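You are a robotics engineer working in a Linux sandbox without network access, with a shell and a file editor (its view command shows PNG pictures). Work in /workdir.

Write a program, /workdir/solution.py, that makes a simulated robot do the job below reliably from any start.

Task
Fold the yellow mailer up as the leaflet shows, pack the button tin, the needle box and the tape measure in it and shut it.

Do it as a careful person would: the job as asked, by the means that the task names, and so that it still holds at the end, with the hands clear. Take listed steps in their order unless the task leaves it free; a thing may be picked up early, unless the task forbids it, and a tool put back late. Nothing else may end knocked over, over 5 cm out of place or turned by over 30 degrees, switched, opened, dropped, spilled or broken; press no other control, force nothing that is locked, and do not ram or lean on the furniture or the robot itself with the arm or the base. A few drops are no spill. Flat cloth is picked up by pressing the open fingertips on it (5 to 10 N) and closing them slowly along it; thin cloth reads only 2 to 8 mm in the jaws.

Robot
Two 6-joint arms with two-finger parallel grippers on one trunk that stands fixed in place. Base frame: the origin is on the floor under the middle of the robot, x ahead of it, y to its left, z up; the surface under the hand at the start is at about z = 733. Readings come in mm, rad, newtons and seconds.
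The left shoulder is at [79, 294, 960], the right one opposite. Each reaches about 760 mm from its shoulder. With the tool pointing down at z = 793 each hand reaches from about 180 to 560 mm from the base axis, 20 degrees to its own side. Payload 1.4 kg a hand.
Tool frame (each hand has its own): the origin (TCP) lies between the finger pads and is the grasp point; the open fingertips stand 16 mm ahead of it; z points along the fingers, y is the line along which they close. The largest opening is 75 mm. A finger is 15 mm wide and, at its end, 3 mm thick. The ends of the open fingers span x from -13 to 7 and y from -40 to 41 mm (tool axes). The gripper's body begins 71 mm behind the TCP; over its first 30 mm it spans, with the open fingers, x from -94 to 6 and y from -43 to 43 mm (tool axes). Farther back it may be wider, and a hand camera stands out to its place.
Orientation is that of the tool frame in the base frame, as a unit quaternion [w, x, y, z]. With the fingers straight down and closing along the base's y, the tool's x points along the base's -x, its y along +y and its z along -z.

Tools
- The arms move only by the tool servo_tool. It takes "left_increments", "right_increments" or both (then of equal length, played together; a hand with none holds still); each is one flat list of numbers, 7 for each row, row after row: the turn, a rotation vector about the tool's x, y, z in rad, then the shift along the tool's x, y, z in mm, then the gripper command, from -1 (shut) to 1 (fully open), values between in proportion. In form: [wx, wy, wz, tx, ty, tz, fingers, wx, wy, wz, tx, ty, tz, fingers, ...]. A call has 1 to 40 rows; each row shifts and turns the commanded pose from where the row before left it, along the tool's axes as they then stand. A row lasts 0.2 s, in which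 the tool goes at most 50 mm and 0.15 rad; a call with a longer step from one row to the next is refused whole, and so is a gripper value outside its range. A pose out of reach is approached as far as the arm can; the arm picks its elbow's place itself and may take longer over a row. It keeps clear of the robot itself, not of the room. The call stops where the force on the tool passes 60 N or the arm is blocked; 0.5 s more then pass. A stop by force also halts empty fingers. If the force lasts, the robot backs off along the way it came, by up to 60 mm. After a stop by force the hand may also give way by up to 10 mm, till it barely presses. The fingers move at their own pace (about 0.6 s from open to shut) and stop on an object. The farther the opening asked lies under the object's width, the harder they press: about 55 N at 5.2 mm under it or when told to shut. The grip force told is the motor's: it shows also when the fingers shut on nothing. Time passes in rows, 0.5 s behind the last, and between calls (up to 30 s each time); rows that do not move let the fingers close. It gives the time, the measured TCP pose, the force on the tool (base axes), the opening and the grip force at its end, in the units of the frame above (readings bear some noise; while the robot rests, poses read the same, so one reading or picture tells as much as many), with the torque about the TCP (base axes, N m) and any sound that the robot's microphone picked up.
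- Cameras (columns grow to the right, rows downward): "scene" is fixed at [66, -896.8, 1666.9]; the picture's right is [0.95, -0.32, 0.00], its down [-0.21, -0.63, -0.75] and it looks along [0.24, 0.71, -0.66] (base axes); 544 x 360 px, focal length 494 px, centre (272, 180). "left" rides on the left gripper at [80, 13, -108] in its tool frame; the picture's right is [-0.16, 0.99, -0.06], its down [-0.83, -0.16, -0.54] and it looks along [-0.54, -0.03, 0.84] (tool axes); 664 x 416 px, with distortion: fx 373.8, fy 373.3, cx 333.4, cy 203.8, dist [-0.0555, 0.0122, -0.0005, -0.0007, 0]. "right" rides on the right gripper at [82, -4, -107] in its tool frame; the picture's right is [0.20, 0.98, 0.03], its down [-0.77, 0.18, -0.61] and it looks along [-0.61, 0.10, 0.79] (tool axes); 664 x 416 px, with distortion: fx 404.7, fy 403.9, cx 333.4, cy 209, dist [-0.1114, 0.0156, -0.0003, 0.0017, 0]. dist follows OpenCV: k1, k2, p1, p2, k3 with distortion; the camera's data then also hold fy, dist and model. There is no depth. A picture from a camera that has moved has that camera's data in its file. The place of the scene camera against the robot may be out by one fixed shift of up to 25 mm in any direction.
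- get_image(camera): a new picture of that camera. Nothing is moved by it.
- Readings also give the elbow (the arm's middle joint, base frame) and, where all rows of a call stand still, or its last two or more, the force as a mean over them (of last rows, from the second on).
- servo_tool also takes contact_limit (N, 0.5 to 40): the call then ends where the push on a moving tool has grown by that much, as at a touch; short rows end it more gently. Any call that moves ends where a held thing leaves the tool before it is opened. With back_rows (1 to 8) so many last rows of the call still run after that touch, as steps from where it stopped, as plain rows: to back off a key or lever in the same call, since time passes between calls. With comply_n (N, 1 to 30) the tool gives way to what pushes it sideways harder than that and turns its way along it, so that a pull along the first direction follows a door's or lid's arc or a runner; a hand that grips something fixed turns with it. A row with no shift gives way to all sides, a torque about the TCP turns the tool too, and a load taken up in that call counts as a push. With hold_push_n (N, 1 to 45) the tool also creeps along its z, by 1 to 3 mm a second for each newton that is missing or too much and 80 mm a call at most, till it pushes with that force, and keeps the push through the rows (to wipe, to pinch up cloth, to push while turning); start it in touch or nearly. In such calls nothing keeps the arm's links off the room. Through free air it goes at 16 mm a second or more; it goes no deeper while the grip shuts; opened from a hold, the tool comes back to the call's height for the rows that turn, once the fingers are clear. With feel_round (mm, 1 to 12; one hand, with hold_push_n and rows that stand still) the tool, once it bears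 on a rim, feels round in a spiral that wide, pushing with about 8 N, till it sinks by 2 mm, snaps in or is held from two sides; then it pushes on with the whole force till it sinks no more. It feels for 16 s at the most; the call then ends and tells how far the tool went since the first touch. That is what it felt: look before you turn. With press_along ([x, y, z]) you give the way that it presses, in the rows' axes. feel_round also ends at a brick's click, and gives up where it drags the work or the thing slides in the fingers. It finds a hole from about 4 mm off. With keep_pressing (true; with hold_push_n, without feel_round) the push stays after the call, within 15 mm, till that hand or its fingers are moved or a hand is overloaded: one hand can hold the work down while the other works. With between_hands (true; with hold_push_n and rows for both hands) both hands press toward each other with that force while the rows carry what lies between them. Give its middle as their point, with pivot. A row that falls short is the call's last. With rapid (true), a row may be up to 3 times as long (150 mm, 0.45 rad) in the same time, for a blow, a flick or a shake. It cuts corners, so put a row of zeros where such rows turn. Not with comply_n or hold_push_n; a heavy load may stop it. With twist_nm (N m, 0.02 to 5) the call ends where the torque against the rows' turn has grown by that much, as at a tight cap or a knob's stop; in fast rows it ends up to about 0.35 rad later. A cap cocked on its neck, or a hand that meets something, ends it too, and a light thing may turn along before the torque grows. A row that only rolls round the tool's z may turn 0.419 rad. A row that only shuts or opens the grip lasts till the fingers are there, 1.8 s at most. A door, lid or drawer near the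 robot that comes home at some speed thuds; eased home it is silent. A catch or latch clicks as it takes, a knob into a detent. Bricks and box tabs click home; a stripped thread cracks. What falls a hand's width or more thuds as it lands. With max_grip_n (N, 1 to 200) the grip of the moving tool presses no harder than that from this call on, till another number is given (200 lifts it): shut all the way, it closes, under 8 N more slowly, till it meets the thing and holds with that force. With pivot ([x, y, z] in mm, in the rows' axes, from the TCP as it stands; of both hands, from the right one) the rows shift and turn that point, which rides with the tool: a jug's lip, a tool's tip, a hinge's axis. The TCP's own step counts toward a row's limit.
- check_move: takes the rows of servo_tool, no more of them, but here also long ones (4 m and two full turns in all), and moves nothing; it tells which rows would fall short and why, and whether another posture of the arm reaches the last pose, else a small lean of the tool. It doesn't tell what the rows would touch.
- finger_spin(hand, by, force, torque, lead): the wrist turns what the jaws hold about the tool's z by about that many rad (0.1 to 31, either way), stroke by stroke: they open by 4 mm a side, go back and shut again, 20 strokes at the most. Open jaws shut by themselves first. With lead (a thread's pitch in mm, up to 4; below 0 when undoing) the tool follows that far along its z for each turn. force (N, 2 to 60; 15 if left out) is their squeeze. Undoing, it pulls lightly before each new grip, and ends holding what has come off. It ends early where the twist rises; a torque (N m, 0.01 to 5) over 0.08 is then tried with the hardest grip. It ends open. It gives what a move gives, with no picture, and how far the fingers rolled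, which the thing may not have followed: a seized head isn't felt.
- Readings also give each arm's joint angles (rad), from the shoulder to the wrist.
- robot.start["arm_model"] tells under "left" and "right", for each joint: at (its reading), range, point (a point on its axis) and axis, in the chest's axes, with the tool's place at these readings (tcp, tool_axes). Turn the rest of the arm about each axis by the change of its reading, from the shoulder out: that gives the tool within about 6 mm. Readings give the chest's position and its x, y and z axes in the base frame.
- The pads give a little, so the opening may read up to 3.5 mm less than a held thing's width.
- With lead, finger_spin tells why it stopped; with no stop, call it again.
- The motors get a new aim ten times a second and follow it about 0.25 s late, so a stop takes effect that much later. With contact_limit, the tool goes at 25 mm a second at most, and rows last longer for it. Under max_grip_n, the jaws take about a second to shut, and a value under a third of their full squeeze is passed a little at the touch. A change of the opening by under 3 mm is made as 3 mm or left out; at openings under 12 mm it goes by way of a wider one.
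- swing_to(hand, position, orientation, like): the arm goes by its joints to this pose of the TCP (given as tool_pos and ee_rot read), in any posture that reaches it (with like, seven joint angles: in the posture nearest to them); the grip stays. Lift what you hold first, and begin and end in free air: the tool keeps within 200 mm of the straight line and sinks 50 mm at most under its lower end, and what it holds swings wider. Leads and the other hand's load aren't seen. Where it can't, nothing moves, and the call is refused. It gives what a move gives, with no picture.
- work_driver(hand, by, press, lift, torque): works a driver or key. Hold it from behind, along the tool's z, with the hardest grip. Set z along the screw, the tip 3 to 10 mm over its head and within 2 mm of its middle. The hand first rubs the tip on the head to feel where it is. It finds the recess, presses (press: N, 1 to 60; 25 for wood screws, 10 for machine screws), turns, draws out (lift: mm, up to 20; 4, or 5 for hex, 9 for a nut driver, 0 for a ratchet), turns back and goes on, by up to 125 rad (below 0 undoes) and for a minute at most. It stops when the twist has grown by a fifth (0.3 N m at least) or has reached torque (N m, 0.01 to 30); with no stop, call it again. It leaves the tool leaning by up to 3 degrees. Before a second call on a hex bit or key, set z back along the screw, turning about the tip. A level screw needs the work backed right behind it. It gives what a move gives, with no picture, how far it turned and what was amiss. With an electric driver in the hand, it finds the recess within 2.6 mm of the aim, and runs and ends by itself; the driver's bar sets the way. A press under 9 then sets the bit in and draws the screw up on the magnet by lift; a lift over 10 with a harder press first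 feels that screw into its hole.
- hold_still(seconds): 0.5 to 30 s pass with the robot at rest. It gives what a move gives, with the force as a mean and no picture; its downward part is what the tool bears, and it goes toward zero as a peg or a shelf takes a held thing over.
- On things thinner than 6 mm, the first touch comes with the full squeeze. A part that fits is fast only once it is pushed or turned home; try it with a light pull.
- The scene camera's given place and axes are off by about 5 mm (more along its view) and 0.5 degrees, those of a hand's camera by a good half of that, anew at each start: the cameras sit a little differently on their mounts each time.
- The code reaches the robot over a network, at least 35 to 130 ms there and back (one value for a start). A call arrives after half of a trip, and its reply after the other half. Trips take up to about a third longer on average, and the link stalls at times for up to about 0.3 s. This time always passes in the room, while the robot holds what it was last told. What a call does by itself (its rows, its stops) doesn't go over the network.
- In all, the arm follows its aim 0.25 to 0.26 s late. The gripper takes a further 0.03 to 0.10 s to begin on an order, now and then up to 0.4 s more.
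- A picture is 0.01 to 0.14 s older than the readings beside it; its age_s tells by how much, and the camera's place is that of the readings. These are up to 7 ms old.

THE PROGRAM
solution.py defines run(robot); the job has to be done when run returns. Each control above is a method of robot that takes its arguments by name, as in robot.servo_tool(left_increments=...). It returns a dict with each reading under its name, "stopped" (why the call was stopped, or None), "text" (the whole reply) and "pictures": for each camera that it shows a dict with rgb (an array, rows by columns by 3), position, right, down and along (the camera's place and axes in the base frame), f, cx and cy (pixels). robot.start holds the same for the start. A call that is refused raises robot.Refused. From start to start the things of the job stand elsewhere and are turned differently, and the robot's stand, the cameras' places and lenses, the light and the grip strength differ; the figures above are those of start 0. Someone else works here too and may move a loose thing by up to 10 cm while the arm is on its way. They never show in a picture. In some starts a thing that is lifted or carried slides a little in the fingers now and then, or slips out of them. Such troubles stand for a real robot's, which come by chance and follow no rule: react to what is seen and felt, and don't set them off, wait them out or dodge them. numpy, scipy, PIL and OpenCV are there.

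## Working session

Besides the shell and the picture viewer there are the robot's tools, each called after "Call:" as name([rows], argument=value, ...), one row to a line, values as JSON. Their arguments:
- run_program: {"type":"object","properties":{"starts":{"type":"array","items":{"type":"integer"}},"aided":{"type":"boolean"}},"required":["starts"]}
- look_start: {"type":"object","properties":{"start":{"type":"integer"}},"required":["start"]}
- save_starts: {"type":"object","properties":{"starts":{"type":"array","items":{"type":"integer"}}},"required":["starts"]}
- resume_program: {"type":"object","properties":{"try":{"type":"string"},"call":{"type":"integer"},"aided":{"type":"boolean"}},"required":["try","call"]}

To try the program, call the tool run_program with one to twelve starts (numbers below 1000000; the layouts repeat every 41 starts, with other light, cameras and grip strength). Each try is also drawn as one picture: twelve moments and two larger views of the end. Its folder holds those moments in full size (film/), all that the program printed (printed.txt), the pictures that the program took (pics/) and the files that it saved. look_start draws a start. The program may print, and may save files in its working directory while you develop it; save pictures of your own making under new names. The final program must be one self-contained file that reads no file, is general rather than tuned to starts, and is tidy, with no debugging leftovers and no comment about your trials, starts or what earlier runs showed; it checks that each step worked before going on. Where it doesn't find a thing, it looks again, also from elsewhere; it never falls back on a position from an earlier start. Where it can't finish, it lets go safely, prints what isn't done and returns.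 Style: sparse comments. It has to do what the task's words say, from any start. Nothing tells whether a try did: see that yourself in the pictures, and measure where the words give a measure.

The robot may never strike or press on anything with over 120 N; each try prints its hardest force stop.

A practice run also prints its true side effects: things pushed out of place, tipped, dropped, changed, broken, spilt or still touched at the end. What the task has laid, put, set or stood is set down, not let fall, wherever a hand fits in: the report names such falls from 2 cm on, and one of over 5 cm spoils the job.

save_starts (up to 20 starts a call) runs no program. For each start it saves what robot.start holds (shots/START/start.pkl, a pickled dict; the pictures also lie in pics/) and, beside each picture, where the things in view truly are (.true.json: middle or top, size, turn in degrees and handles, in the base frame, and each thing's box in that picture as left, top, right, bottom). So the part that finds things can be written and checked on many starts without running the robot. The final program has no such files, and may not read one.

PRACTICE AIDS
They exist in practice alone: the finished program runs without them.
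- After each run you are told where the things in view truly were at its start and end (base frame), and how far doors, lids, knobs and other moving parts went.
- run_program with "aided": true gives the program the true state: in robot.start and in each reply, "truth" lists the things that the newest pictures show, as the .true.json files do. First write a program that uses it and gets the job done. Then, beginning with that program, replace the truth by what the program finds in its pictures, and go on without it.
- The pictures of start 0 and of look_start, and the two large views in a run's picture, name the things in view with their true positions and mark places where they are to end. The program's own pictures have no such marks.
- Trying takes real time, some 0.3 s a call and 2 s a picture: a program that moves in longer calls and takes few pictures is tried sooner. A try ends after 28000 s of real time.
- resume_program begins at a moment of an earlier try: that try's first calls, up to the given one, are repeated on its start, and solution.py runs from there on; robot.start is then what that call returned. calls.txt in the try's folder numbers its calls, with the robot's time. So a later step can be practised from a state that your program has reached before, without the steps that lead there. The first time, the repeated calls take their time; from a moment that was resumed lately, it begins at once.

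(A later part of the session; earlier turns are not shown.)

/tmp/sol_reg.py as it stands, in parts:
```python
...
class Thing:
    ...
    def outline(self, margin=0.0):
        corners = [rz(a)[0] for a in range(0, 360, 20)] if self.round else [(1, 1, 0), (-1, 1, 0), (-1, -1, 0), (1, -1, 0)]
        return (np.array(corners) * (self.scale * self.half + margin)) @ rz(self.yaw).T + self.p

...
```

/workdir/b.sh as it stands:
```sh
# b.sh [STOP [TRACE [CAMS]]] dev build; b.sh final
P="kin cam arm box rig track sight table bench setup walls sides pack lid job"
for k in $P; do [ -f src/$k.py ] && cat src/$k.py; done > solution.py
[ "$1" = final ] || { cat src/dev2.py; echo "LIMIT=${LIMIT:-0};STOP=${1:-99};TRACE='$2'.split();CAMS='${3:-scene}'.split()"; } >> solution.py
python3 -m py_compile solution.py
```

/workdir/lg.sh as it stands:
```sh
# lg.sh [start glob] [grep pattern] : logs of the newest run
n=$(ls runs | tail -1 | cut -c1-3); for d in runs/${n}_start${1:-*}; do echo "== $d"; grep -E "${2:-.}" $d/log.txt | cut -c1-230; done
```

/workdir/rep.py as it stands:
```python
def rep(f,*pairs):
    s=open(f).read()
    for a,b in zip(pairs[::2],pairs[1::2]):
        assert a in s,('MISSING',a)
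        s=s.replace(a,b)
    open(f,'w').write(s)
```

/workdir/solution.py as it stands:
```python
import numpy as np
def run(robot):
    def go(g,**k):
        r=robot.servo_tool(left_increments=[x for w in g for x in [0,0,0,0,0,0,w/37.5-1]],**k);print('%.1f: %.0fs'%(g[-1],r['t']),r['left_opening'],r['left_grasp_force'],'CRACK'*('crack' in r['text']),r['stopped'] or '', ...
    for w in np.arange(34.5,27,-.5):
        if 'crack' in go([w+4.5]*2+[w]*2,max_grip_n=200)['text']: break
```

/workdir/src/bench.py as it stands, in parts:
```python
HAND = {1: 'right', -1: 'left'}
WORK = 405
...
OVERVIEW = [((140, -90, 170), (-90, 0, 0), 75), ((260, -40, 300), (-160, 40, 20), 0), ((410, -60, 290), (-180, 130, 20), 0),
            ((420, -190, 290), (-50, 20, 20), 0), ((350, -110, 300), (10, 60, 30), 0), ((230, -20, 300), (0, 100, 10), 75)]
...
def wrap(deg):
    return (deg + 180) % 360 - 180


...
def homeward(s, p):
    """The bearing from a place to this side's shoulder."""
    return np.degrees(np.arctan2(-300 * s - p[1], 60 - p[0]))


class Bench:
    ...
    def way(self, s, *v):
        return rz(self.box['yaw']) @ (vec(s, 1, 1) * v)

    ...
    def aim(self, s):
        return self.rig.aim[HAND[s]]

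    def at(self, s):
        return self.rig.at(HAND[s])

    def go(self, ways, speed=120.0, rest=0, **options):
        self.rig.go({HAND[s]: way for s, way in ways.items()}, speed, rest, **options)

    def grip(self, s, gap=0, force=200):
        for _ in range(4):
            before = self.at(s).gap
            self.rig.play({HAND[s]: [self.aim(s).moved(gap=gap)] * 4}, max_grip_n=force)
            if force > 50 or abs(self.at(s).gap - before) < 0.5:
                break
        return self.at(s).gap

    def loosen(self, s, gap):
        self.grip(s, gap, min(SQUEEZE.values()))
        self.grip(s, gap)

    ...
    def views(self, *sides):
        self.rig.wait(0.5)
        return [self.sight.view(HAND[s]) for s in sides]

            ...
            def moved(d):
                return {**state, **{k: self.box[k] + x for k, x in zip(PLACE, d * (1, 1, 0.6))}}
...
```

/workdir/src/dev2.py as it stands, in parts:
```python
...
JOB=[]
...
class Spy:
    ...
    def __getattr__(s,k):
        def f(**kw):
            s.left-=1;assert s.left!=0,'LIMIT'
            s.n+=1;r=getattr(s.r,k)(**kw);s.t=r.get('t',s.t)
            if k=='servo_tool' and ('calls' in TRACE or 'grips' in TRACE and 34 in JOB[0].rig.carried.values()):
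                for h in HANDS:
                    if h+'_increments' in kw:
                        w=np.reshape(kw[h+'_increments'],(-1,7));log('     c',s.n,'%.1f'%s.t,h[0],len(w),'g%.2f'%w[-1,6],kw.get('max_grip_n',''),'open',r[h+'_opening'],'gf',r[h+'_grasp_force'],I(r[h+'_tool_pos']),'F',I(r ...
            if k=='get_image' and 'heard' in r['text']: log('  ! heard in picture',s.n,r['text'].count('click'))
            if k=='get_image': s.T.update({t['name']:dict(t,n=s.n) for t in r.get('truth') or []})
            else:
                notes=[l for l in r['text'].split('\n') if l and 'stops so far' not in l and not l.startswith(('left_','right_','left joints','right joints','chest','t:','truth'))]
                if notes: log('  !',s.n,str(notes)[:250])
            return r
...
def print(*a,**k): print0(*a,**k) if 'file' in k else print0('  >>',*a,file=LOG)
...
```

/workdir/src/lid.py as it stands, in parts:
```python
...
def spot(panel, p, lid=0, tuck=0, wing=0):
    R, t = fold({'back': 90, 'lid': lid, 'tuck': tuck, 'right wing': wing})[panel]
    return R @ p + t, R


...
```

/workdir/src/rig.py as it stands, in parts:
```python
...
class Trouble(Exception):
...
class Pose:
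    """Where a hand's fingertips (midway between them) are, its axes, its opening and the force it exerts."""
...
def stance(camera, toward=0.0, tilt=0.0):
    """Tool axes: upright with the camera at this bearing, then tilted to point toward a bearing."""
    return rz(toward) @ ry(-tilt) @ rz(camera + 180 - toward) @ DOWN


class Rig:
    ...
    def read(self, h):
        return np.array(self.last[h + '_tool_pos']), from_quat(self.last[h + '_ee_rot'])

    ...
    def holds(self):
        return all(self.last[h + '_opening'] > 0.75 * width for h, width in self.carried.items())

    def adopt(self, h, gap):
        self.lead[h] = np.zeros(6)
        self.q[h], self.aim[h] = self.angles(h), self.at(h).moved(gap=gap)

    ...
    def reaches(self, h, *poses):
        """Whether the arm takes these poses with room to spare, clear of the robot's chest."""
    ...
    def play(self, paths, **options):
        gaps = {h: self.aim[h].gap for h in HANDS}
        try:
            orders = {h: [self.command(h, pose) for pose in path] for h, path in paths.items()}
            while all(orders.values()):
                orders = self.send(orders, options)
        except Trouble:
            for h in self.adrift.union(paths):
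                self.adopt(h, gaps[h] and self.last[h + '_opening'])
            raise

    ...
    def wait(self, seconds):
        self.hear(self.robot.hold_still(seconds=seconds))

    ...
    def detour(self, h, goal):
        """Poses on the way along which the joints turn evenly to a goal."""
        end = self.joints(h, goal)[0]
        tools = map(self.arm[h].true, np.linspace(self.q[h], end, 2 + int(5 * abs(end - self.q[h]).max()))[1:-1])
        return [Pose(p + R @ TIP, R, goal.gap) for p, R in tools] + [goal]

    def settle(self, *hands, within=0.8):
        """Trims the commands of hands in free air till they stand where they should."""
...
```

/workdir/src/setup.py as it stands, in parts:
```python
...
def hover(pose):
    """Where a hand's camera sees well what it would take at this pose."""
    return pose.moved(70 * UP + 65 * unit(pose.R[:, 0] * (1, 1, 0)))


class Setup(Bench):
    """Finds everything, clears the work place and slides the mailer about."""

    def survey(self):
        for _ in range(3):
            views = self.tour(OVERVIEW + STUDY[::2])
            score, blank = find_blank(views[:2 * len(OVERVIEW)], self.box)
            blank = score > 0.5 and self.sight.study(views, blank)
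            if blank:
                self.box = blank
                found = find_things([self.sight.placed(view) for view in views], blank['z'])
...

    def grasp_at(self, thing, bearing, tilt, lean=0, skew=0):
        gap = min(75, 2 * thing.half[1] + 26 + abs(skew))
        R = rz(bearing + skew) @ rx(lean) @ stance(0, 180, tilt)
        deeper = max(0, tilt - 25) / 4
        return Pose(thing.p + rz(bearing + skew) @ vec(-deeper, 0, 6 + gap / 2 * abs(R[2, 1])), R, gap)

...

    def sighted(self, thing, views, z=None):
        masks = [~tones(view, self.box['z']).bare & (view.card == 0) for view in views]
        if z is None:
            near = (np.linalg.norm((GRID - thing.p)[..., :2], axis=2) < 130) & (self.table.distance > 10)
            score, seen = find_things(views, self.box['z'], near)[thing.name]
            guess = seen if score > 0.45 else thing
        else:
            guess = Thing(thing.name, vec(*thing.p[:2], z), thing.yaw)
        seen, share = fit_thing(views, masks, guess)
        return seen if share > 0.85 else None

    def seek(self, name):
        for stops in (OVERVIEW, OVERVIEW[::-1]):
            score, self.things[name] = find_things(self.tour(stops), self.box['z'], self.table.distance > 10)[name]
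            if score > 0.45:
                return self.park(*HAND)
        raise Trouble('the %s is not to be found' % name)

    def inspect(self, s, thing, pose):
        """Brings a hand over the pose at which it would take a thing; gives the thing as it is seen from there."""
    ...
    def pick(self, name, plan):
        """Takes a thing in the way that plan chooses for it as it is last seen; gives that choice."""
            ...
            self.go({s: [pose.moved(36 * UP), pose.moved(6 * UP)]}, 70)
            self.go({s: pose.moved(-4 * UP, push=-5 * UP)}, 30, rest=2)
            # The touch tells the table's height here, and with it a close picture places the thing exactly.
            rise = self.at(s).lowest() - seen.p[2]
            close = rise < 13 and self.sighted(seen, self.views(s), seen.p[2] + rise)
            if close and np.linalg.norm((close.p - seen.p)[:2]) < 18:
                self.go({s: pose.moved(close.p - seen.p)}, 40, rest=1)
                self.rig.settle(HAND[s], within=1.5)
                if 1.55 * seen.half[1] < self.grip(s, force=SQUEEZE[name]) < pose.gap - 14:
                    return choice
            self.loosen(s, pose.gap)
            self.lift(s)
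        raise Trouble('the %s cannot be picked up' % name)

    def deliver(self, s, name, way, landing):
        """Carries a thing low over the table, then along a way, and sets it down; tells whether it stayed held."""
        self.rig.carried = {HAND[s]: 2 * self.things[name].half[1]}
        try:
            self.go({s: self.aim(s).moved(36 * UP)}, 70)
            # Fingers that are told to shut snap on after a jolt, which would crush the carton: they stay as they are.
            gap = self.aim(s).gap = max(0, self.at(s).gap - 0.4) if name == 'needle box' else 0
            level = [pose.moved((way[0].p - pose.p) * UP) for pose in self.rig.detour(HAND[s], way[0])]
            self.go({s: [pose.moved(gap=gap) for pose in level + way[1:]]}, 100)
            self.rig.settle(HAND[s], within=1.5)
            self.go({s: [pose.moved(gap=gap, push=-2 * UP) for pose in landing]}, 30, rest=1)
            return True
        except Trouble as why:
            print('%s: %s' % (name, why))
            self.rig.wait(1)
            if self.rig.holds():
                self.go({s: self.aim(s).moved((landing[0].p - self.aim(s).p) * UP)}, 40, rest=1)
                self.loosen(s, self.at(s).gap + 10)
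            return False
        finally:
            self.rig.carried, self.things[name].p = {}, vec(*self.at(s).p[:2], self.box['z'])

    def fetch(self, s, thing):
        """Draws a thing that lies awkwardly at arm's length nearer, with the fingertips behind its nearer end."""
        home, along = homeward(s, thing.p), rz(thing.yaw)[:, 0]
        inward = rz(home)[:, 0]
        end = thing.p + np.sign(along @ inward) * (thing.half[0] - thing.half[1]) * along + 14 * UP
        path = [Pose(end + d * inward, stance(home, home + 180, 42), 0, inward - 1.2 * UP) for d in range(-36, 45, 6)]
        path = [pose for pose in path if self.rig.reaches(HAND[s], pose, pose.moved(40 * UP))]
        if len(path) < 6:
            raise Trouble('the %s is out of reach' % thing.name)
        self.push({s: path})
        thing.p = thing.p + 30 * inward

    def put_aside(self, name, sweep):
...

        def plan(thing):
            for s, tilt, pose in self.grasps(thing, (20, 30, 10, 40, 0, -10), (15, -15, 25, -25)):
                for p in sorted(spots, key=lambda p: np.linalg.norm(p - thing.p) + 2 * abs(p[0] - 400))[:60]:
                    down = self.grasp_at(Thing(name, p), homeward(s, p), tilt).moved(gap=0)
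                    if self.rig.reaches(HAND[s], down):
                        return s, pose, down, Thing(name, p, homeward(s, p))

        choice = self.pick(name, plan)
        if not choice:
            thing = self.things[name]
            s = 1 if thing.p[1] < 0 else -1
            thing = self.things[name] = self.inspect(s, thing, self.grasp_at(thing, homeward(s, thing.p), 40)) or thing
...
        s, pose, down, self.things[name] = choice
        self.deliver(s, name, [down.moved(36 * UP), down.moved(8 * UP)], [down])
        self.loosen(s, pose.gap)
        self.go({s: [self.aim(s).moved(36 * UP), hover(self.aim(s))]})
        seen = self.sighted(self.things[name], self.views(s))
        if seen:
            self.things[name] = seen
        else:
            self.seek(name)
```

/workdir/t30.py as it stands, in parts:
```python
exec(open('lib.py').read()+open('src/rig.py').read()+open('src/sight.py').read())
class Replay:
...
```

Call:
resume_program(try="119_start16", call=62)

```text
start 16: the program ran to its end; ended at 85 s after 9 calls; force stops 0; side effects: mk needles broken; the hand isn't clear of mk needles; picture: runs/125_start16/film.png
truly, at the start (base frame, mm): yellow mailer middle [401.0, 119.0, 726.0], turned -173.0 degrees; button tin middle [295.0, -216.0, 737.0], turned 38.0 degrees; yellow mailer inside top [402.0, 115.0, 728.0], turned -173.0 degrees; needle box middle [409.0, 359.0, 735.0], turned -145.0 degrees; tape measure middle [287.0, 324.0, 734.0], turned 53.0 degrees; yellow mailer right back ear middle [292.0, 19.0, 726.0], turned to 0.0 degrees (shut 90.0, open 0.0); yellow mailer right lid wing middle [317.0, -66.0, 726.0], turned to 0.0 degrees (shut 90.0, open 0.0); yellow mailer right wall top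 middle [245.0, 99.0, 726.0], turned to 0.0 degrees (shut 90.0, open 0.0); yellow mailer right outer wall middle [276.0, 103.0, 726.0], turned to -0.0 degrees (shut 90.0, open 0.0); yellow mailer right inner wall middle [215.0, 95.0, 726.0], turned to 0.0 degrees (shut 90.0, open 0.0); yellow mailer back wall middle [412.0, 33.0, 726.0], turned to -0.0 degrees (shut 90.0, open 0.0); yellow mailer lid middle [423.0, -51.0, 726.0], turned to -0.0 degrees (shut 90.0, open 0.0); yellow mailer tuck flap middle [434.0, -132.0, 726.0], turned to -0.0 degrees (shut 90.0, open 0.0); yellow mailer right front ear middle [270.0, 188.0, 726.0], turned to -0.0 degrees (shut 90.0, open 0.0); yellow mailer front wall middle [390.0, 204.0, 726.0], turned to 0.0 degrees (shut 90.0, open 0.0); yellow mailer left lid wing middle [530.0, -39.0, 726.0], turned to 0.0 degrees (shut 90.0, open 0.0)
truly, at the end (base frame, mm): yellow mailer middle [401.0, 119.0, 726.0], turned -173.0 degrees; button tin middle [295.0, -216.0, 737.0], turned 38.0 degrees; yellow mailer inside top [402.0, 115.0, 728.0], turned -173.0 degrees; needle box middle [409.0, 358.0, 735.0], turned -144.0 degrees; tape measure middle [287.0, 324.0, 734.0], turned 53.0 degrees; yellow mailer front wall middle [390.0, 204.0, 726.0], turned to 0.0 degrees (shut 90.0, open 0.0); yellow mailer left front ear middle [510.0, 219.0, 726.0], turned to -0.0 degrees (shut 90.0, open 0.0); yellow mailer right front ear middle [270.0, 188.0, 726.0], turned to -0.0 degrees (shut 90.0, open 0.0); yellow mailer left outer wall middle [526.0, 135.0, 726.0], turned to -0.0 degrees (shut 90.0, open 0.0); yellow mailer left wall top middle [557.0, 139.0, 726.0], turned to 0.0 degrees (shut 90.0, open 0.0); yellow mailer left inner wall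 middle [587.0, 143.0, 726.0], turned to 0.0 degrees (shut 90.0, open 0.0); yellow mailer right outer wall middle [276.0, 103.0, 726.0], turned to -0.0 degrees (shut 90.0, open 0.0); yellow mailer right wall top middle [245.0, 99.0, 726.0], turned to 0.0 degrees (shut 90.0, open 0.0); yellow mailer tuck flap middle [434.0, -132.0, 726.0], turned to -0.0 degrees (shut 90.0, open 0.0); yellow mailer back wall middle [412.0, 33.0, 726.0], turned to -0.0 degrees (shut 90.0, open 0.0); yellow mailer right inner wall middle [215.0, 95.0, 726.0], turned to 0.0 degrees (shut 90.0, open 0.0)
truly, parts that move: yellow mailer right back ear turns from 90 (shut) to 0 (open) degrees: 0 at the start, 0 to 0 on the way, 0 at the end; yellow mailer right lid wing turns from 90 (shut) to 0 (open) degrees: 0 at the start, 0 to 0 on the way, 0 at the end; yellow mailer right wall top turns from 90 (shut) to 0 (open) degrees: 0 at the start, 0 to 0 on the way, 0 at the end; yellow mailer right outer wall turns from 90 (shut) to 0 (open) degrees: -0 at the start, -0 to -0 on the way, -0 at the end; yellow mailer right inner wall turns from 90 (shut) to 0 (open) degrees: 0 at the start, 0 to 0 on the way, 0 at the end; yellow mailer back wall turns from 90 (shut) to 0 (open) degrees: -0 at the start, -0 to -0 on the way, -0 at the end; yellow mailer lid turns from 90 (shut) to 0 (open) degrees: -0 at the start, -0 to -0 on the way, -0 at the end; yellow mailer tuck flap turns from 90 (shut) to 0 (open) degrees: -0 at the start, -0 to -0 on the way, -0 at the end
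34.5: 72s 35.0 0.0  | 34.0: 74s 34.0 0.1  | 33.5: 76s 34.0 0.0  | 33.0: 77s 33.2 0.6  | 32.5: 79s 32.6 2.7  | 32.0: 80s 32.3 4.1  | 31.5: 82s 32.1 4.0  | 31.0: 83s 32.0 5.0  | 30.5: 85s 30.3 0.0 CRACK stopped in row 4 (left hand): the held thing left the tool; the commanded pose is now the measured one|
```

```bash
cd /workdir && python3 - <<'E'
from rep import rep
rep('src/rig.py',"""        return all(self.last[h + '_opening'] > 0.75 * width for h, width in self.carried.items())
""","""        return all(self.last[h + '_opening'] > 0.75 * width and self.last[h + '_grasp_force'] > 0.5
                   for h, width in self.carried.items())
""","self.adopt(h, gaps[h] and self.last[h + '_opening'])","self.adopt(h, gaps[h] if h in self.carried or not gaps[h] else self.last[h + '_opening'])")
rep('src/bench.py',"SQUEEZE = {'needle box': 3.5, 'button tin': 7.5, 'tape measure': 7.5}\n","",
"""    def loosen(self, s, gap):
        self.grip(s, gap, min(SQUEEZE.values()))
""","""    def grip_lightly(self, s, width):
        \"\"\"Tries ever narrower openings till the thing is felt, since a force limit is passed at the touch.\"\"\"
        for gap in np.arange(width + 4.5, width - 8, -0.6):
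            self.rig.play({HAND[s]: [self.aim(s).moved(gap=gap + more) for more in (4.5, 4.5, 0, 0)]}, max_grip_n=7.5)
            if self.rig.last[HAND[s] + '_grasp_force'] > 2.2:
                break
        return self.at(s).gap

    def loosen(self, s, gap):
        self.grip(s, gap, 4.5)
""")
s=open('src/setup.py').read()
a=s.index("    def grasp_at(");b=s.index("    def sighted(")
s=s[:a]+'''    def grasp_at(self, thing, bearing, tilt, lean=0):
        gap, deeper = min(75, 2 * thing.half[1] + 26), max(0, tilt - 25) / 4
        R = rz(bearing) @ rx(lean) @ stance(0, 180, tilt)
        return Pose(thing.p + rz(bearing) @ vec(-deeper, 0, 6 + gap / 2 * abs(R[2, 1])), R, gap)

    def grasps(self, thing, tilts, leans=(0,)):
        """The ways to take a thing, best first: side, tilt and pose."""
        others = np.concatenate([np.r_[t.outline(), [t.p]] for t in self.things.values() if t.name != thing.name])
        options = []
        for s in HAND:
            home = homeward(s, thing.p)
            for bearing in home + np.arange(-105, 106, 15) if thing.round else (thing.yaw, thing.yaw + 180):
                for rank, tilt in enumerate(tilts):
                    for lean in leans:
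                        pose = self.grasp_at(thing, bearing, tilt, lean)
                        near = abs((others - thing.p) @ rz(bearing))[:, :2] - (24, pose.gap / 2 + 12)
                        cost = (abs(wrap(bearing - home)) / 90 + rank + abs(lean) / 2 + s * thing.p[1] / 30
                                + max(0, 8 - near.max(1).min()))
                        options.append((cost, s, tilt, pose))
        for _, s, tilt, pose in sorted(options, key=lambda option: option[0]):
            if self.rig.reaches(HAND[s], pose, hover(pose)) and all(map(self.spares_mailer, (pose, hover(pose)))):
                yield s, tilt, pose

'''+s[b:]
a=s.index("    def deliver(");b=s.index("    def fetch(")
s=s[:a]+'''    def level_way(self, s, goal):
        return [pose.moved((goal.p - pose.p) * UP, self.aim(s).gap) for pose in self.rig.detour(HAND[s], goal)]

    def deliver(self, s, name, way, landing):
        """Carries a thing low over the table, then along a way, and sets it down; tells whether it stayed held."""
        self.rig.carried, gap = {HAND[s]: 2 * self.things[name].half[1]}, self.aim(s).gap
        try:
            self.go({s: self.aim(s).moved(36 * UP)}, 70)
            for leg in (self.level_way(s, way[0]), [pose.moved(gap=gap) for pose in way[1:]]):
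                if not self.rig.holds():
                    raise Trouble('it has slipped out')
                self.go({s: leg}, 100)
            self.rig.settle(HAND[s], within=1.5)
            self.go({s: [pose.moved(gap=gap, push=-2 * UP) for pose in landing]}, 30, rest=1)
            return True
        except Trouble as why:
            print('%s: %s' % (name, why))
            self.rig.wait(1)
            if self.rig.holds():
                self.go({s: self.aim(s).moved((landing[0].p - self.aim(s).p) * UP)}, 40, rest=1)
                self.loosen(s, self.at(s).gap + 10)
            return False
        finally:
            self.rig.carried, self.things[name].p = {}, vec(*self.at(s).p[:2], self.box['z'])

'''+s[b:]
a=s.index("        def plan(thing):")
s=s[:a]+'''        def plan(thing):
            for s, tilt, pose in self.grasps(thing, (20, 30, 10, 40, 0, -10), (0, 12, -12)):
                ends = [(p, tilt) for p in sorted(spots, key=lambda p: np.linalg.norm(p - thing.p) + 2 * abs(p[0] - 400))]
                if leaning(pose):
                    ends = [(thing.p + rz(homeward(s, thing.p)) @ vec(20, 0, 0), tilt) for tilt in (20, 30, 40)]
                for p, tilt in ends[:60]:
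                    down = self.grasp_at(Thing(name, p), homeward(s, p), tilt)
                    if self.rig.reaches(HAND[s], down):
                        return s, pose, down, Thing(name, p, homeward(s, p))

        choice = self.pick(name, plan)
        if not choice:
            thing = self.things[name]
            s = 1 if thing.p[1] < 0 else -1
            thing = self.things[name] = self.inspect(s, thing, self.grasp_at(thing, homeward(s, thing.p), 40)) or thing
            return plan(thing) or self.fetch(s, thing)
        s, pose, down, self.things[name] = choice
        if leaning(pose):
            # A leaning hand has the thing only by its edges, so it just turns it on the spot.
            self.go({s: self.level_way(s, down.moved(3 * UP))}, 50, rest=1)
        else:
            self.deliver(s, name, [down.moved(36 * UP), down.moved(8 * UP)], [down])
        self.loosen(s, pose.gap)
        self.go({s: [self.aim(s).moved(36 * UP), hover(self.aim(s))]})
        seen = self.sighted(self.things[name], self.views(s))
        if seen:
            self.things[name] = seen
        else:
            self.seek(name)
'''
open('src/setup.py','w').write(s)
rep('src/setup.py',"""                if 1.55 * seen.half[1] < self.grip(s, force=SQUEEZE[name]) < pose.gap - 14:
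""","""                width = 2 * seen.half[1]
                if 0.8 < (self.grip(s, force=7.5) if seen.round else self.grip_lightly(s, width)) / width < 1.17:
""","""

class Setup(Bench):""","""

def leaning(pose):
    return abs(pose.R[2, 1]) > 0.1


class Setup(Bench):""")
E
LIMIT=200 sh b.sh -1 grips
```

```text
(no output)
```

Call:
resume_program(try="119_start25", call=50, aided=true)

```text
start 25: the program ran to its end; ended at 320 s after 184 calls; force stops 0; side effects: none; picture: runs/126_start25/film.png
truly, at the start (base frame, mm): yellow mailer middle [386.0, -147.0, 728.0], turned 144.0 degrees; button tin middle [333.0, -465.0, 739.0], turned 168.0 degrees; yellow mailer inside top [384.0, -151.0, 729.0], turned 144.0 degrees; needle box middle [650.0, 72.0, 736.0], turned -107.0 degrees; tape measure middle [402.0, 143.0, 735.0], turned 77.0 degrees; yellow mailer left back ear middle [434.0, -287.0, 728.0], turned to 0.0 degrees (shut 90.0, open 0.0); yellow mailer left lid wing middle [371.0, -350.0, 728.0], turned to 0.0 degrees (shut 90.0, open 0.0); yellow mailer back wall middle [335.0, -217.0, 728.0], turned to -0.0 degrees (shut 90.0, open 0.0); yellow mailer lid middle [286.0, -286.0, 728.0], turned to -0.0 degrees (shut 90.0, open 0.0); yellow mailer left outer wall middle [488.0, -221.0, 728.0], turned to -0.0 degrees (shut 90.0, open 0.0); yellow mailer left wall top middle [513.0, -239.0, 728.0], turned to 0.0 degrees (shut 90.0, open 0.0); yellow mailer left inner wall middle [538.0, -257.0, 728.0], turned to 0.0 degrees (shut 90.0, open 0.0); yellow mailer tuck flap middle [238.0, -352.0, 728.0], turned to -0.0 degrees (shut 90.0, open 0.0); yellow mailer left front ear middle [534.0, -149.0, 728.0], turned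 to -0.0 degrees (shut 90.0, open 0.0); yellow mailer right lid wing middle [198.0, -224.0, 728.0], turned to 0.0 degrees (shut 90.0, open 0.0); yellow mailer right back ear middle [238.0, -145.0, 728.0], turned to 0.0 degrees (shut 90.0, open 0.0)
truly, at the end (base frame, mm): yellow mailer middle [369.0, -1.0, 728.0], turned -91.0 degrees; button tin middle [395.0, -470.0, 739.0], turned -173.0 degrees; yellow mailer inside top [373.0, -1.0, 729.0], turned -91.0 degrees; needle box middle [408.0, 478.0, 736.0], turned 29.0 degrees; tape measure middle [412.0, 380.0, 735.0], turned 116.0 degrees; yellow mailer left front ear middle [286.0, 122.0, 728.0], turned to 0.0 degrees (shut 90.0, open 0.0); yellow mailer right front ear middle [281.0, -120.0, 728.0], turned to 0.1 degrees (shut 90.0, open 0.0); yellow mailer right inner wall middle [365.0, -188.0, 728.0], turned to 0.0 degrees (shut 90.0, open 0.0); yellow mailer right wall top middle [366.0, -158.0, 728.0], turned to 0.0 degrees (shut 90.0, open 0.0); yellow mailer left inner wall middle [372.0, 186.0, 728.0], turned to 0.0 degrees (shut 90.0, open 0.0); yellow mailer left wall top middle [372.0, 156.0, 728.0], turned to 0.0 degrees (shut 90.0, open 0.0); yellow mailer right outer wall middle [366.0, -127.0, 728.0], turned to 0.0 degrees (shut 90.0, open 0.0); yellow mailer left outer wall middle [371.0, 125.0, 728.0], turned to -0.0 degrees (shut 90.0, open 0.0); yellow mailer front wall middle [283.0, 1.0, 728.0], turned to 0.0 degrees (shut 90.0, open 0.0); yellow mailer right back ear middle [452.0, -123.0, 728.0], turned to 0.0 degrees (shut 90.0, open 0.0); yellow mailer left back ear middle [456.0, 118.0, 728.0], turned to 0.9 degrees (shut 90.0, open 0.0)
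truly, parts that move: yellow mailer left back ear turns from 90 (shut) to 0 (open) degrees: 0 at the start, 0 to 0.9 on the way, 0.9 at the end; yellow mailer left lid wing turns from 90 (shut) to 0 (open) degrees: 0 at the start, 0 to 0 on the way, -0 at the end; yellow mailer back wall turns from 90 (shut) to 0 (open) degrees: -0 at the start, -0 to -0 on the way, -0 at the end; yellow mailer lid turns from 90 (shut) to 0 (open) degrees: -0 at the start, -0 to -0 on the way, 0 at the end; yellow mailer left outer wall turns from 90 (shut) to 0 (open) degrees: -0 at the start, -0 to -0 on the way, -0 at the end; yellow mailer left wall top turns from 90 (shut) to 0 (open) degrees: 0 at the start, 0 to 0 on the way, 0 at the end; yellow mailer left inner wall turns from 90 (shut) to 0 (open) degrees: 0 at the start, 0 to 0 on the way, 0 at the end; yellow mailer tuck flap turns from 90 (shut) to 0 (open) degrees: -0 at the start, -0 to -0 on the way, 0 at the end
```

```bash
cd /workdir && sh lg.sh 25 | tail -n +9 | cut -c1-150
```

```text
 107   needle box (616,88,727) seen (640,79,727,73) true(646,77,736,-107,0)
 117   needle box (612,90,727) seen (566,106,727,76) true(572,105,736,-106,0)
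 122   needle box (566,106,727) seen (571,114,727,75) true(572,105,736,-106,0)
 126   needle box (571,114,727) seen (569,110,728,75) true(572,105,736,-106,0)
 146   needle box (548,113,727) seen (550,114,727,156) true(554,114,736,-24,0)
 151   needle box (550,114,727) seen (549,117,727,156) true(554,114,736,-24,0)
 155   needle box (549,117,727) seen (550,115,727,156) true(554,114,736,-24,0)
     c 170 219.6 l 3 g-0.12  open 32.8 gf 4.6 (551,107,788) F (0,0,-1)
     c 171 224.9 l 24 g-0.12  open 32.8 gf 4.0 (402,485,782) F (1,0,-2)
     c 172 225.9 l 2 g-0.12  open 32.8 gf 4.8 (402,485,753) F (-2,0,2)
     c 173 226.6 l 1 g-0.12  open 32.8 gf 4.6 (404,483,754) F (-1,2,-2)
     c 174 227.4 l 1 g-0.12  open 32.8 gf 4.6 (403,484,754) F (3,2,-3)
     c 175 228.1 l 1 g-0.12  open 32.8 gf 4.9 (404,483,756) F (0,0,-1)
     c 176 228.9 l 1 g-0.12  open 32.8 gf 4.3 (406,485,758) F (1,0,-1)
     c 177 230.1 l 3 g-0.12  open 32.8 gf 4.5 (401,483,748) F (0,-1,6)
 183   needle box (396,484,727) seen (402,487,727,30) true(404,483,736,29,0)
 188  242s look_round 551 0.89: box(382,-141,-215) err(0,0,0)
 199  261s look_round 614 0.92: box(376,-96,-195) err(-1,1,0)
 210  279s look_round 674 0.91: box(365,-23,-188) err(-3,0,0)
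 221  302s look_round 810 0.92: box(350,8,-106) err(-3,0,0)
 232  319s look_round 807 0.93: box(362,4,-90) err(-3,0,0)
 234  320s square_up: box(362,4,-90) err(-3,0,0)
CK 1 square_up call 234
real 254s
```

```bash
cd /workdir && python3 - <<'E'
from rep import rep
rep('src/bench.py',"np.arange(width + 4.5, width - 8, -0.6)","np.arange(width + 4.2, width - 8, -0.45)","> 2.2:","> 1.9:")
rep('src/dev2.py',"34 in JOB[0].rig.carried.values()):","(34 in JOB[0].rig.carried.values() and len(kw.get('left_increments',kw.get('right_increments')))>7 or kw.get('max_grip_n')==7.5 and max(r['left_grasp_force'],r['right_grasp_force'])>.4)):")
E
LIMIT=1500 sh b.sh 99 grips
```

```text
(no output)
```

Call:
run_program(starts=[41,43,45,48,53,57,63,66,69,76], aided=true)

```text
start 41: the program ran to its end; ended at 1347 s after 857 calls; force stops 0; side effects: none; picture: runs/127_start41/film.png
truly, at the start (base frame, mm): yellow mailer middle [418.0, -3.0, 735.0], turned -28.0 degrees; button tin middle [293.0, 209.0, 746.0], turned -171.0 degrees; yellow mailer inside top [420.0, 1.0, 736.0], turned -28.0 degrees; needle box middle [635.0, 321.0, 744.0], turned 172.0 degrees; tape measure middle [477.0, -244.0, 743.0], turned -159.0 degrees; yellow mailer front wall middle [378.0, -79.0, 735.0], turned to 0.0 degrees (shut 90.0, open 0.0); yellow mailer left front ear middle [271.0, -22.0, 735.0], turned to -0.0 degrees (shut 90.0, open 0.0); yellow mailer left back ear middle [351.0, 129.0, 735.0], turned to 0.0 degrees (shut 90.0, open 0.0); yellow mailer left inner wall middle [252.0, 84.0, 735.0], turned to 0.0 degrees (shut 90.0, open 0.0); yellow mailer left wall top middle [279.0, 70.0, 735.0], turned to 0.0 degrees (shut 90.0, open 0.0); yellow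 mailer left outer wall middle [306.0, 56.0, 735.0], turned to -0.0 degrees (shut 90.0, open 0.0); yellow mailer right front ear middle [485.0, -135.0, 735.0], turned to -0.0 degrees (shut 90.0, open 0.0); yellow mailer left lid wing middle [404.0, 200.0, 735.0], turned to 0.0 degrees (shut 90.0, open 0.0); yellow mailer right outer wall middle [529.0, -62.0, 735.0], turned to -0.0 degrees (shut 90.0, open 0.0); yellow mailer back wall middle [458.0, 74.0, 735.0], turned to -0.0 degrees (shut 90.0, open 0.0); yellow mailer lid middle [498.0, 149.0, 735.0], turned to -0.0 degrees (shut 90.0, open 0.0)
truly, at the end (base frame, mm): yellow mailer middle [406.0, -10.0, 735.0], turned -85.0 degrees; yellow mailer left wall top middle [398.0, 85.0, 790.0], turned to 93.7 degrees (shut 90.0, open 0.0); yellow mailer right wall top middle [415.0, -105.0, 790.0], turned to 92.1 degrees (shut 90.0, open 0.0); yellow mailer left outer wall middle [398.0, 88.0, 763.0], turned to 89.5 degrees (shut 90.0, open 0.0); yellow mailer right outer wall middle [415.0, -108.0, 763.0], turned to 89.5 degrees (shut 90.0, open 0.0); yellow mailer left lid wing middle [399.0, 77.0, 767.0], turned to 88.9 degrees (shut 90.0, open 0.0); yellow mailer right lid wing middle [414.0, -97.0, 767.0], turned to 88.9 degrees (shut 90.0, open 0.0); yellow mailer left inner wall middle [398.0, 81.0, 762.0], turned to 85.6 degrees (shut 90.0, open 0.0); yellow mailer right inner wall middle [415.0, -101.0, 763.0], turned to 87.2 degrees (shut 90.0, open 0.0); yellow mailer lid middle [407.0, -10.0, 787.0], turned to 91.4 degrees (shut 90.0, open 0.0); yellow mailer front wall middle [347.0, -15.0, 762.0], turned to 89.3 degrees (shut 90.0, open 0.0); yellow mailer tuck flap middle [350.0, -15.0, 761.0],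 turned to 88.2 degrees (shut 90.0, open 0.0); yellow mailer back wall middle [465.0, -5.0, 762.0], turned to 91.0 degrees (shut 90.0, open 0.0)
truly, parts that move: yellow mailer front wall turns from 90 (shut) to 0 (open) degrees: 0 at the start, 0 to 146.6 on the way, 89.3 at the end; yellow mailer left front ear turns from 90 (shut) to 0 (open) degrees: -0 at the start, -27.9 to 151.9 on the way, 89.5 at the end; yellow mailer left back ear turns from 90 (shut) to 0 (open) degrees: 0 at the start, 0 to 151.4 on the way, 89.5 at the end; yellow mailer left inner wall turns from 90 (shut) to 0 (open) degrees: 0 at the start, 0 to 98.8 on the way, 85.6 at the end; yellow mailer left wall top turns from 90 (shut) to 0 (open) degrees: 0 at the start, 0 to 99.6 on the way, 93.7 at the end; yellow mailer left outer wall turns from 90 (shut) to 0 (open) degrees: -0 at the start, -0 to 90.5 on the way, 89.5 at the end; yellow mailer right front ear turns from 90 (shut) to 0 (open) degrees: -0 at the start, -27.9 to 155.6 on the way, 89.5 at the end; yellow mailer left lid wing turns from 90 (shut) to 0 (open) degrees: 0 at the start, -0.3 to 148 on the way, 88.9 at the end

start 43: the program ran to its end; ended at 1485 s after 943 calls; force stops 0; side effects: none; picture: runs/127_start43/film.png
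truly, at the start (base frame, mm): yellow mailer middle [437.0, -53.0, 734.0], turned 151.0 degrees; button tin middle [419.0, -336.0, 743.0], turned -101.0 degrees; yellow mailer inside top [435.0, -57.0, 735.0], turned 151.0 degrees; needle box middle [426.0, 322.0, 742.0], turned 106.0 degrees; tape measure middle [273.0, 272.0, 742.0], turned -146.0 degrees; yellow mailer right back ear middle [289.0, -69.0, 734.0], turned to 0.0 degrees (shut 90.0, open 0.0); yellow mailer right lid wing middle [259.0, -152.0, 734.0], turned to 0.0 degrees (shut 90.0, open 0.0); yellow mailer back wall middle [394.0, -129.0, 734.0], turned to -0.0 degrees (shut 90.0, open 0.0); yellow mailer lid middle [353.0, -203.0, 734.0], turned to -0.0 degrees (shut 90.0, open 0.0); yellow mailer right outer wall middle [327.0, 8.0, 734.0], turned to -0.0 degrees (shut 90.0, open 0.0); yellow mailer right wall top middle [300.0, 23.0, 734.0], turned to 0.0 degrees (shut 90.0, open 0.0); yellow mailer right inner wall middle [273.0, 38.0, 734.0], turned to 0.0 degrees (shut 90.0, open 0.0); yellow mailer right front ear middle [373.0, 80.0, 734.0], turned to -0.0 degrees (shut 90.0, open 0.0); yellow mailer tuck flap middle [313.0, -274.0, 734.0], turned to -0.0 degrees (shut 90.0, open 0.0); yellow mailer left lid wing middle [446.0, -257.0, 734.0], turned to 0.0 degrees (shut 90.0, open 0.0); yellow mailer left back ear middle [501.0, -187.0, 734.0], turned to 0.0 degrees (shut 90.0, open 0.0)
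truly, at the end (base frame, mm): yellow mailer middle [405.0, -4.0, 734.0], turned -85.0 degrees; yellow mailer left wall top middle [397.0, 91.0, 789.0], turned to 92.6 degrees (shut 90.0, open 0.0); yellow mailer right wall top middle [413.0, -99.0, 789.0], turned to 93.0 degrees (shut 90.0, open 0.0); yellow mailer left outer wall middle [397.0, 94.0, 762.0], turned to 89.5 degrees (shut 90.0, open 0.0); yellow mailer left lid wing middle [398.0, 83.0, 766.0], turned to 88.9 degrees (shut 90.0, open 0.0); yellow mailer right outer wall middle [413.0, -102.0, 762.0], turned to 89.5 degrees (shut 90.0, open 0.0); yellow mailer right lid wing middle [412.0, -91.0, 766.0], turned to 88.9 degrees (shut 90.0, open 0.0); yellow mailer left inner wall middle [398.0, 87.0, 762.0], turned to 86.6 degrees (shut 90.0, open 0.0); yellow mailer right inner wall middle [413.0, -95.0, 762.0], turned to 86.2 degrees (shut 90.0, open 0.0); yellow mailer lid middle [406.0, -4.0, 787.0], turned to 91.2 degrees (shut 90.0, open 0.0); yellow mailer front wall middle [346.0, -9.0, 761.0], turned to 89.2 degrees (shut 90.0, open 0.0); yellow mailer tuck flap middle [349.0, -9.0, 760.0], turned to 88.3 degrees (shut 90.0, open 0.0); yellow mailer back wall middle [464.0, 1.0, 762.0], turned to 91.1 degrees (shut 90.0, open 0.0)
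truly, parts that move: yellow mailer right back ear turns from 90 (shut) to 0 (open) degrees: 0 at the start, 0 to 148.6 on the way, 89.5 at the end; yellow mailer right lid wing turns from 90 (shut) to 0 (open) degrees: 0 at the start, 0 to 147.6 on the way, 88.9 at the end; yellow mailer back wall turns from 90 (shut) to 0 (open) degrees: -0 at the start, -0 to 91.4 on the way, 91.1 at the end; yellow mailer lid turns from 90 (shut) to 0 (open) degrees: -0 at the start, -2.7 to 91.2 on the way, 91.2 at the end; yellow mailer right outer wall turns from 90 (shut) to 0 (open) degrees: -0 at the start, -0 to 90.5 on the way, 89.5 at the end; yellow mailer right wall top turns from 90 (shut) to 0 (open) degrees: 0 at the start, 0 to 98.8 on the way, 93 at the end; yellow mailer right inner wall turns from 90 (shut) to 0 (open) degrees: 0 at the start, 0 to 98.7 on the way, 86.2 at the end; yellow mailer right front ear turns from 90 (shut) to 0 (open) degrees: -0 at the start, -24.7 to 161.1 on the way, 89.5 at the end

start 45: the program ran to its end; ended at 1435 s after 905 calls; force stops 0; side effects: none; picture: runs/127_start45/film.png
truly, at the start (base frame, mm): yellow mailer middle [360.0, 58.0, 727.0], turned -43.0 degrees; button tin middle [295.0, 305.0, 737.0], turned -67.0 degrees; yellow mailer inside top [363.0, 61.0, 729.0], turned -43.0 degrees; needle box middle [454.0, 328.0, 736.0], turned 26.0 degrees; tape measure middle [537.0, -203.0, 735.0], turned -159.0 degrees; yellow mailer right front ear middle [390.0, -87.0, 727.0], turned to -0.0 degrees (shut 90.0, open 0.0); yellow mailer front wall middle [301.0, -5.0, 727.0], turned to 0.0 degrees (shut 90.0, open 0.0); yellow mailer right outer wall middle [452.0, -28.0, 727.0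], turned to -0.0 degrees (shut 90.0, open 0.0); yellow mailer right wall top middle [474.0, -49.0, 727.0], turned to 0.0 degrees (shut 90.0, open 0.0); yellow mailer right inner wall middle [496.0, -70.0, 727.0], turned to 0.0 degrees (shut 90.0, open 0.0); yellow mailer left front ear middle [213.0, 79.0, 727.0], turned to -0.0 degrees (shut 90.0, open 0.0); yellow mailer left back ear middle [330.0, 203.0, 727.0], turned to 0.0 degrees (shut 90.0, open 0.0); yellow mailer right back ear middle [506.0, 38.0, 727.0], turned to 0.0 degrees (shut 90.0, open 0.0); yellow mailer back wall middle [419.0, 122.0, 727.0], turned to -0.0 degrees (shut 90.0, open 0.0); yellow mailer left outer wall middle [268.0, 145.0, 727.0], turned to -0.0 degrees (shut 90.0, open 0.0); yellow mailer left inner wall middle [223.0, 186.0, 727.0], turned to 0.0 degrees (shut 90.0, open 0.0)
truly, at the end (base frame, mm): yellow mailer middle [392.0, -15.0, 727.0], turned -86.0 degrees; yellow mailer left wall top middle [385.0, 80.0, 782.0], turned to 93.1 degrees (shut 90.0, open 0.0); yellow mailer right wall top middle [398.0, -110.0, 782.0], turned to 91.3 degrees (shut 90.0, open 0.0); yellow mailer left outer wall middle [385.0, 84.0, 755.0], turned to 89.5 degrees (shut 90.0, open 0.0); yellow mailer left lid wing middle [386.0, 73.0, 760.0], turned to 88.9 degrees (shut 90.0, open 0.0); yellow mailer right outer wall middle [399.0, -113.0, 755.0], turned to 89.5 degrees (shut 90.0, open 0.0); yellow mailer left inner wall middle [386.0, 77.0, 755.0], turned to 86.2 degrees (shut 90.0, open 0.0); yellow mailer right lid wing middle [398.0, -102.0, 760.0], turned to 88.9 degrees (shut 90.0, open 0.0); yellow mailer right inner wall middle [398.0, -106.0, 755.0], turned to 87.9 degrees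 (shut 90.0, open 0.0); yellow mailer lid middle [393.0, -14.0, 780.0], turned to 91.5 degrees (shut 90.0, open 0.0); yellow mailer front wall middle [333.0, -19.0, 755.0], turned to 89.4 degrees (shut 90.0, open 0.0); yellow mailer tuck flap middle [336.0, -18.0, 754.0], turned to 88.0 degrees (shut 90.0, open 0.0); yellow mailer back wall middle [450.0, -11.0, 755.0], turned to 90.8 degrees (shut 90.0, open 0.0)
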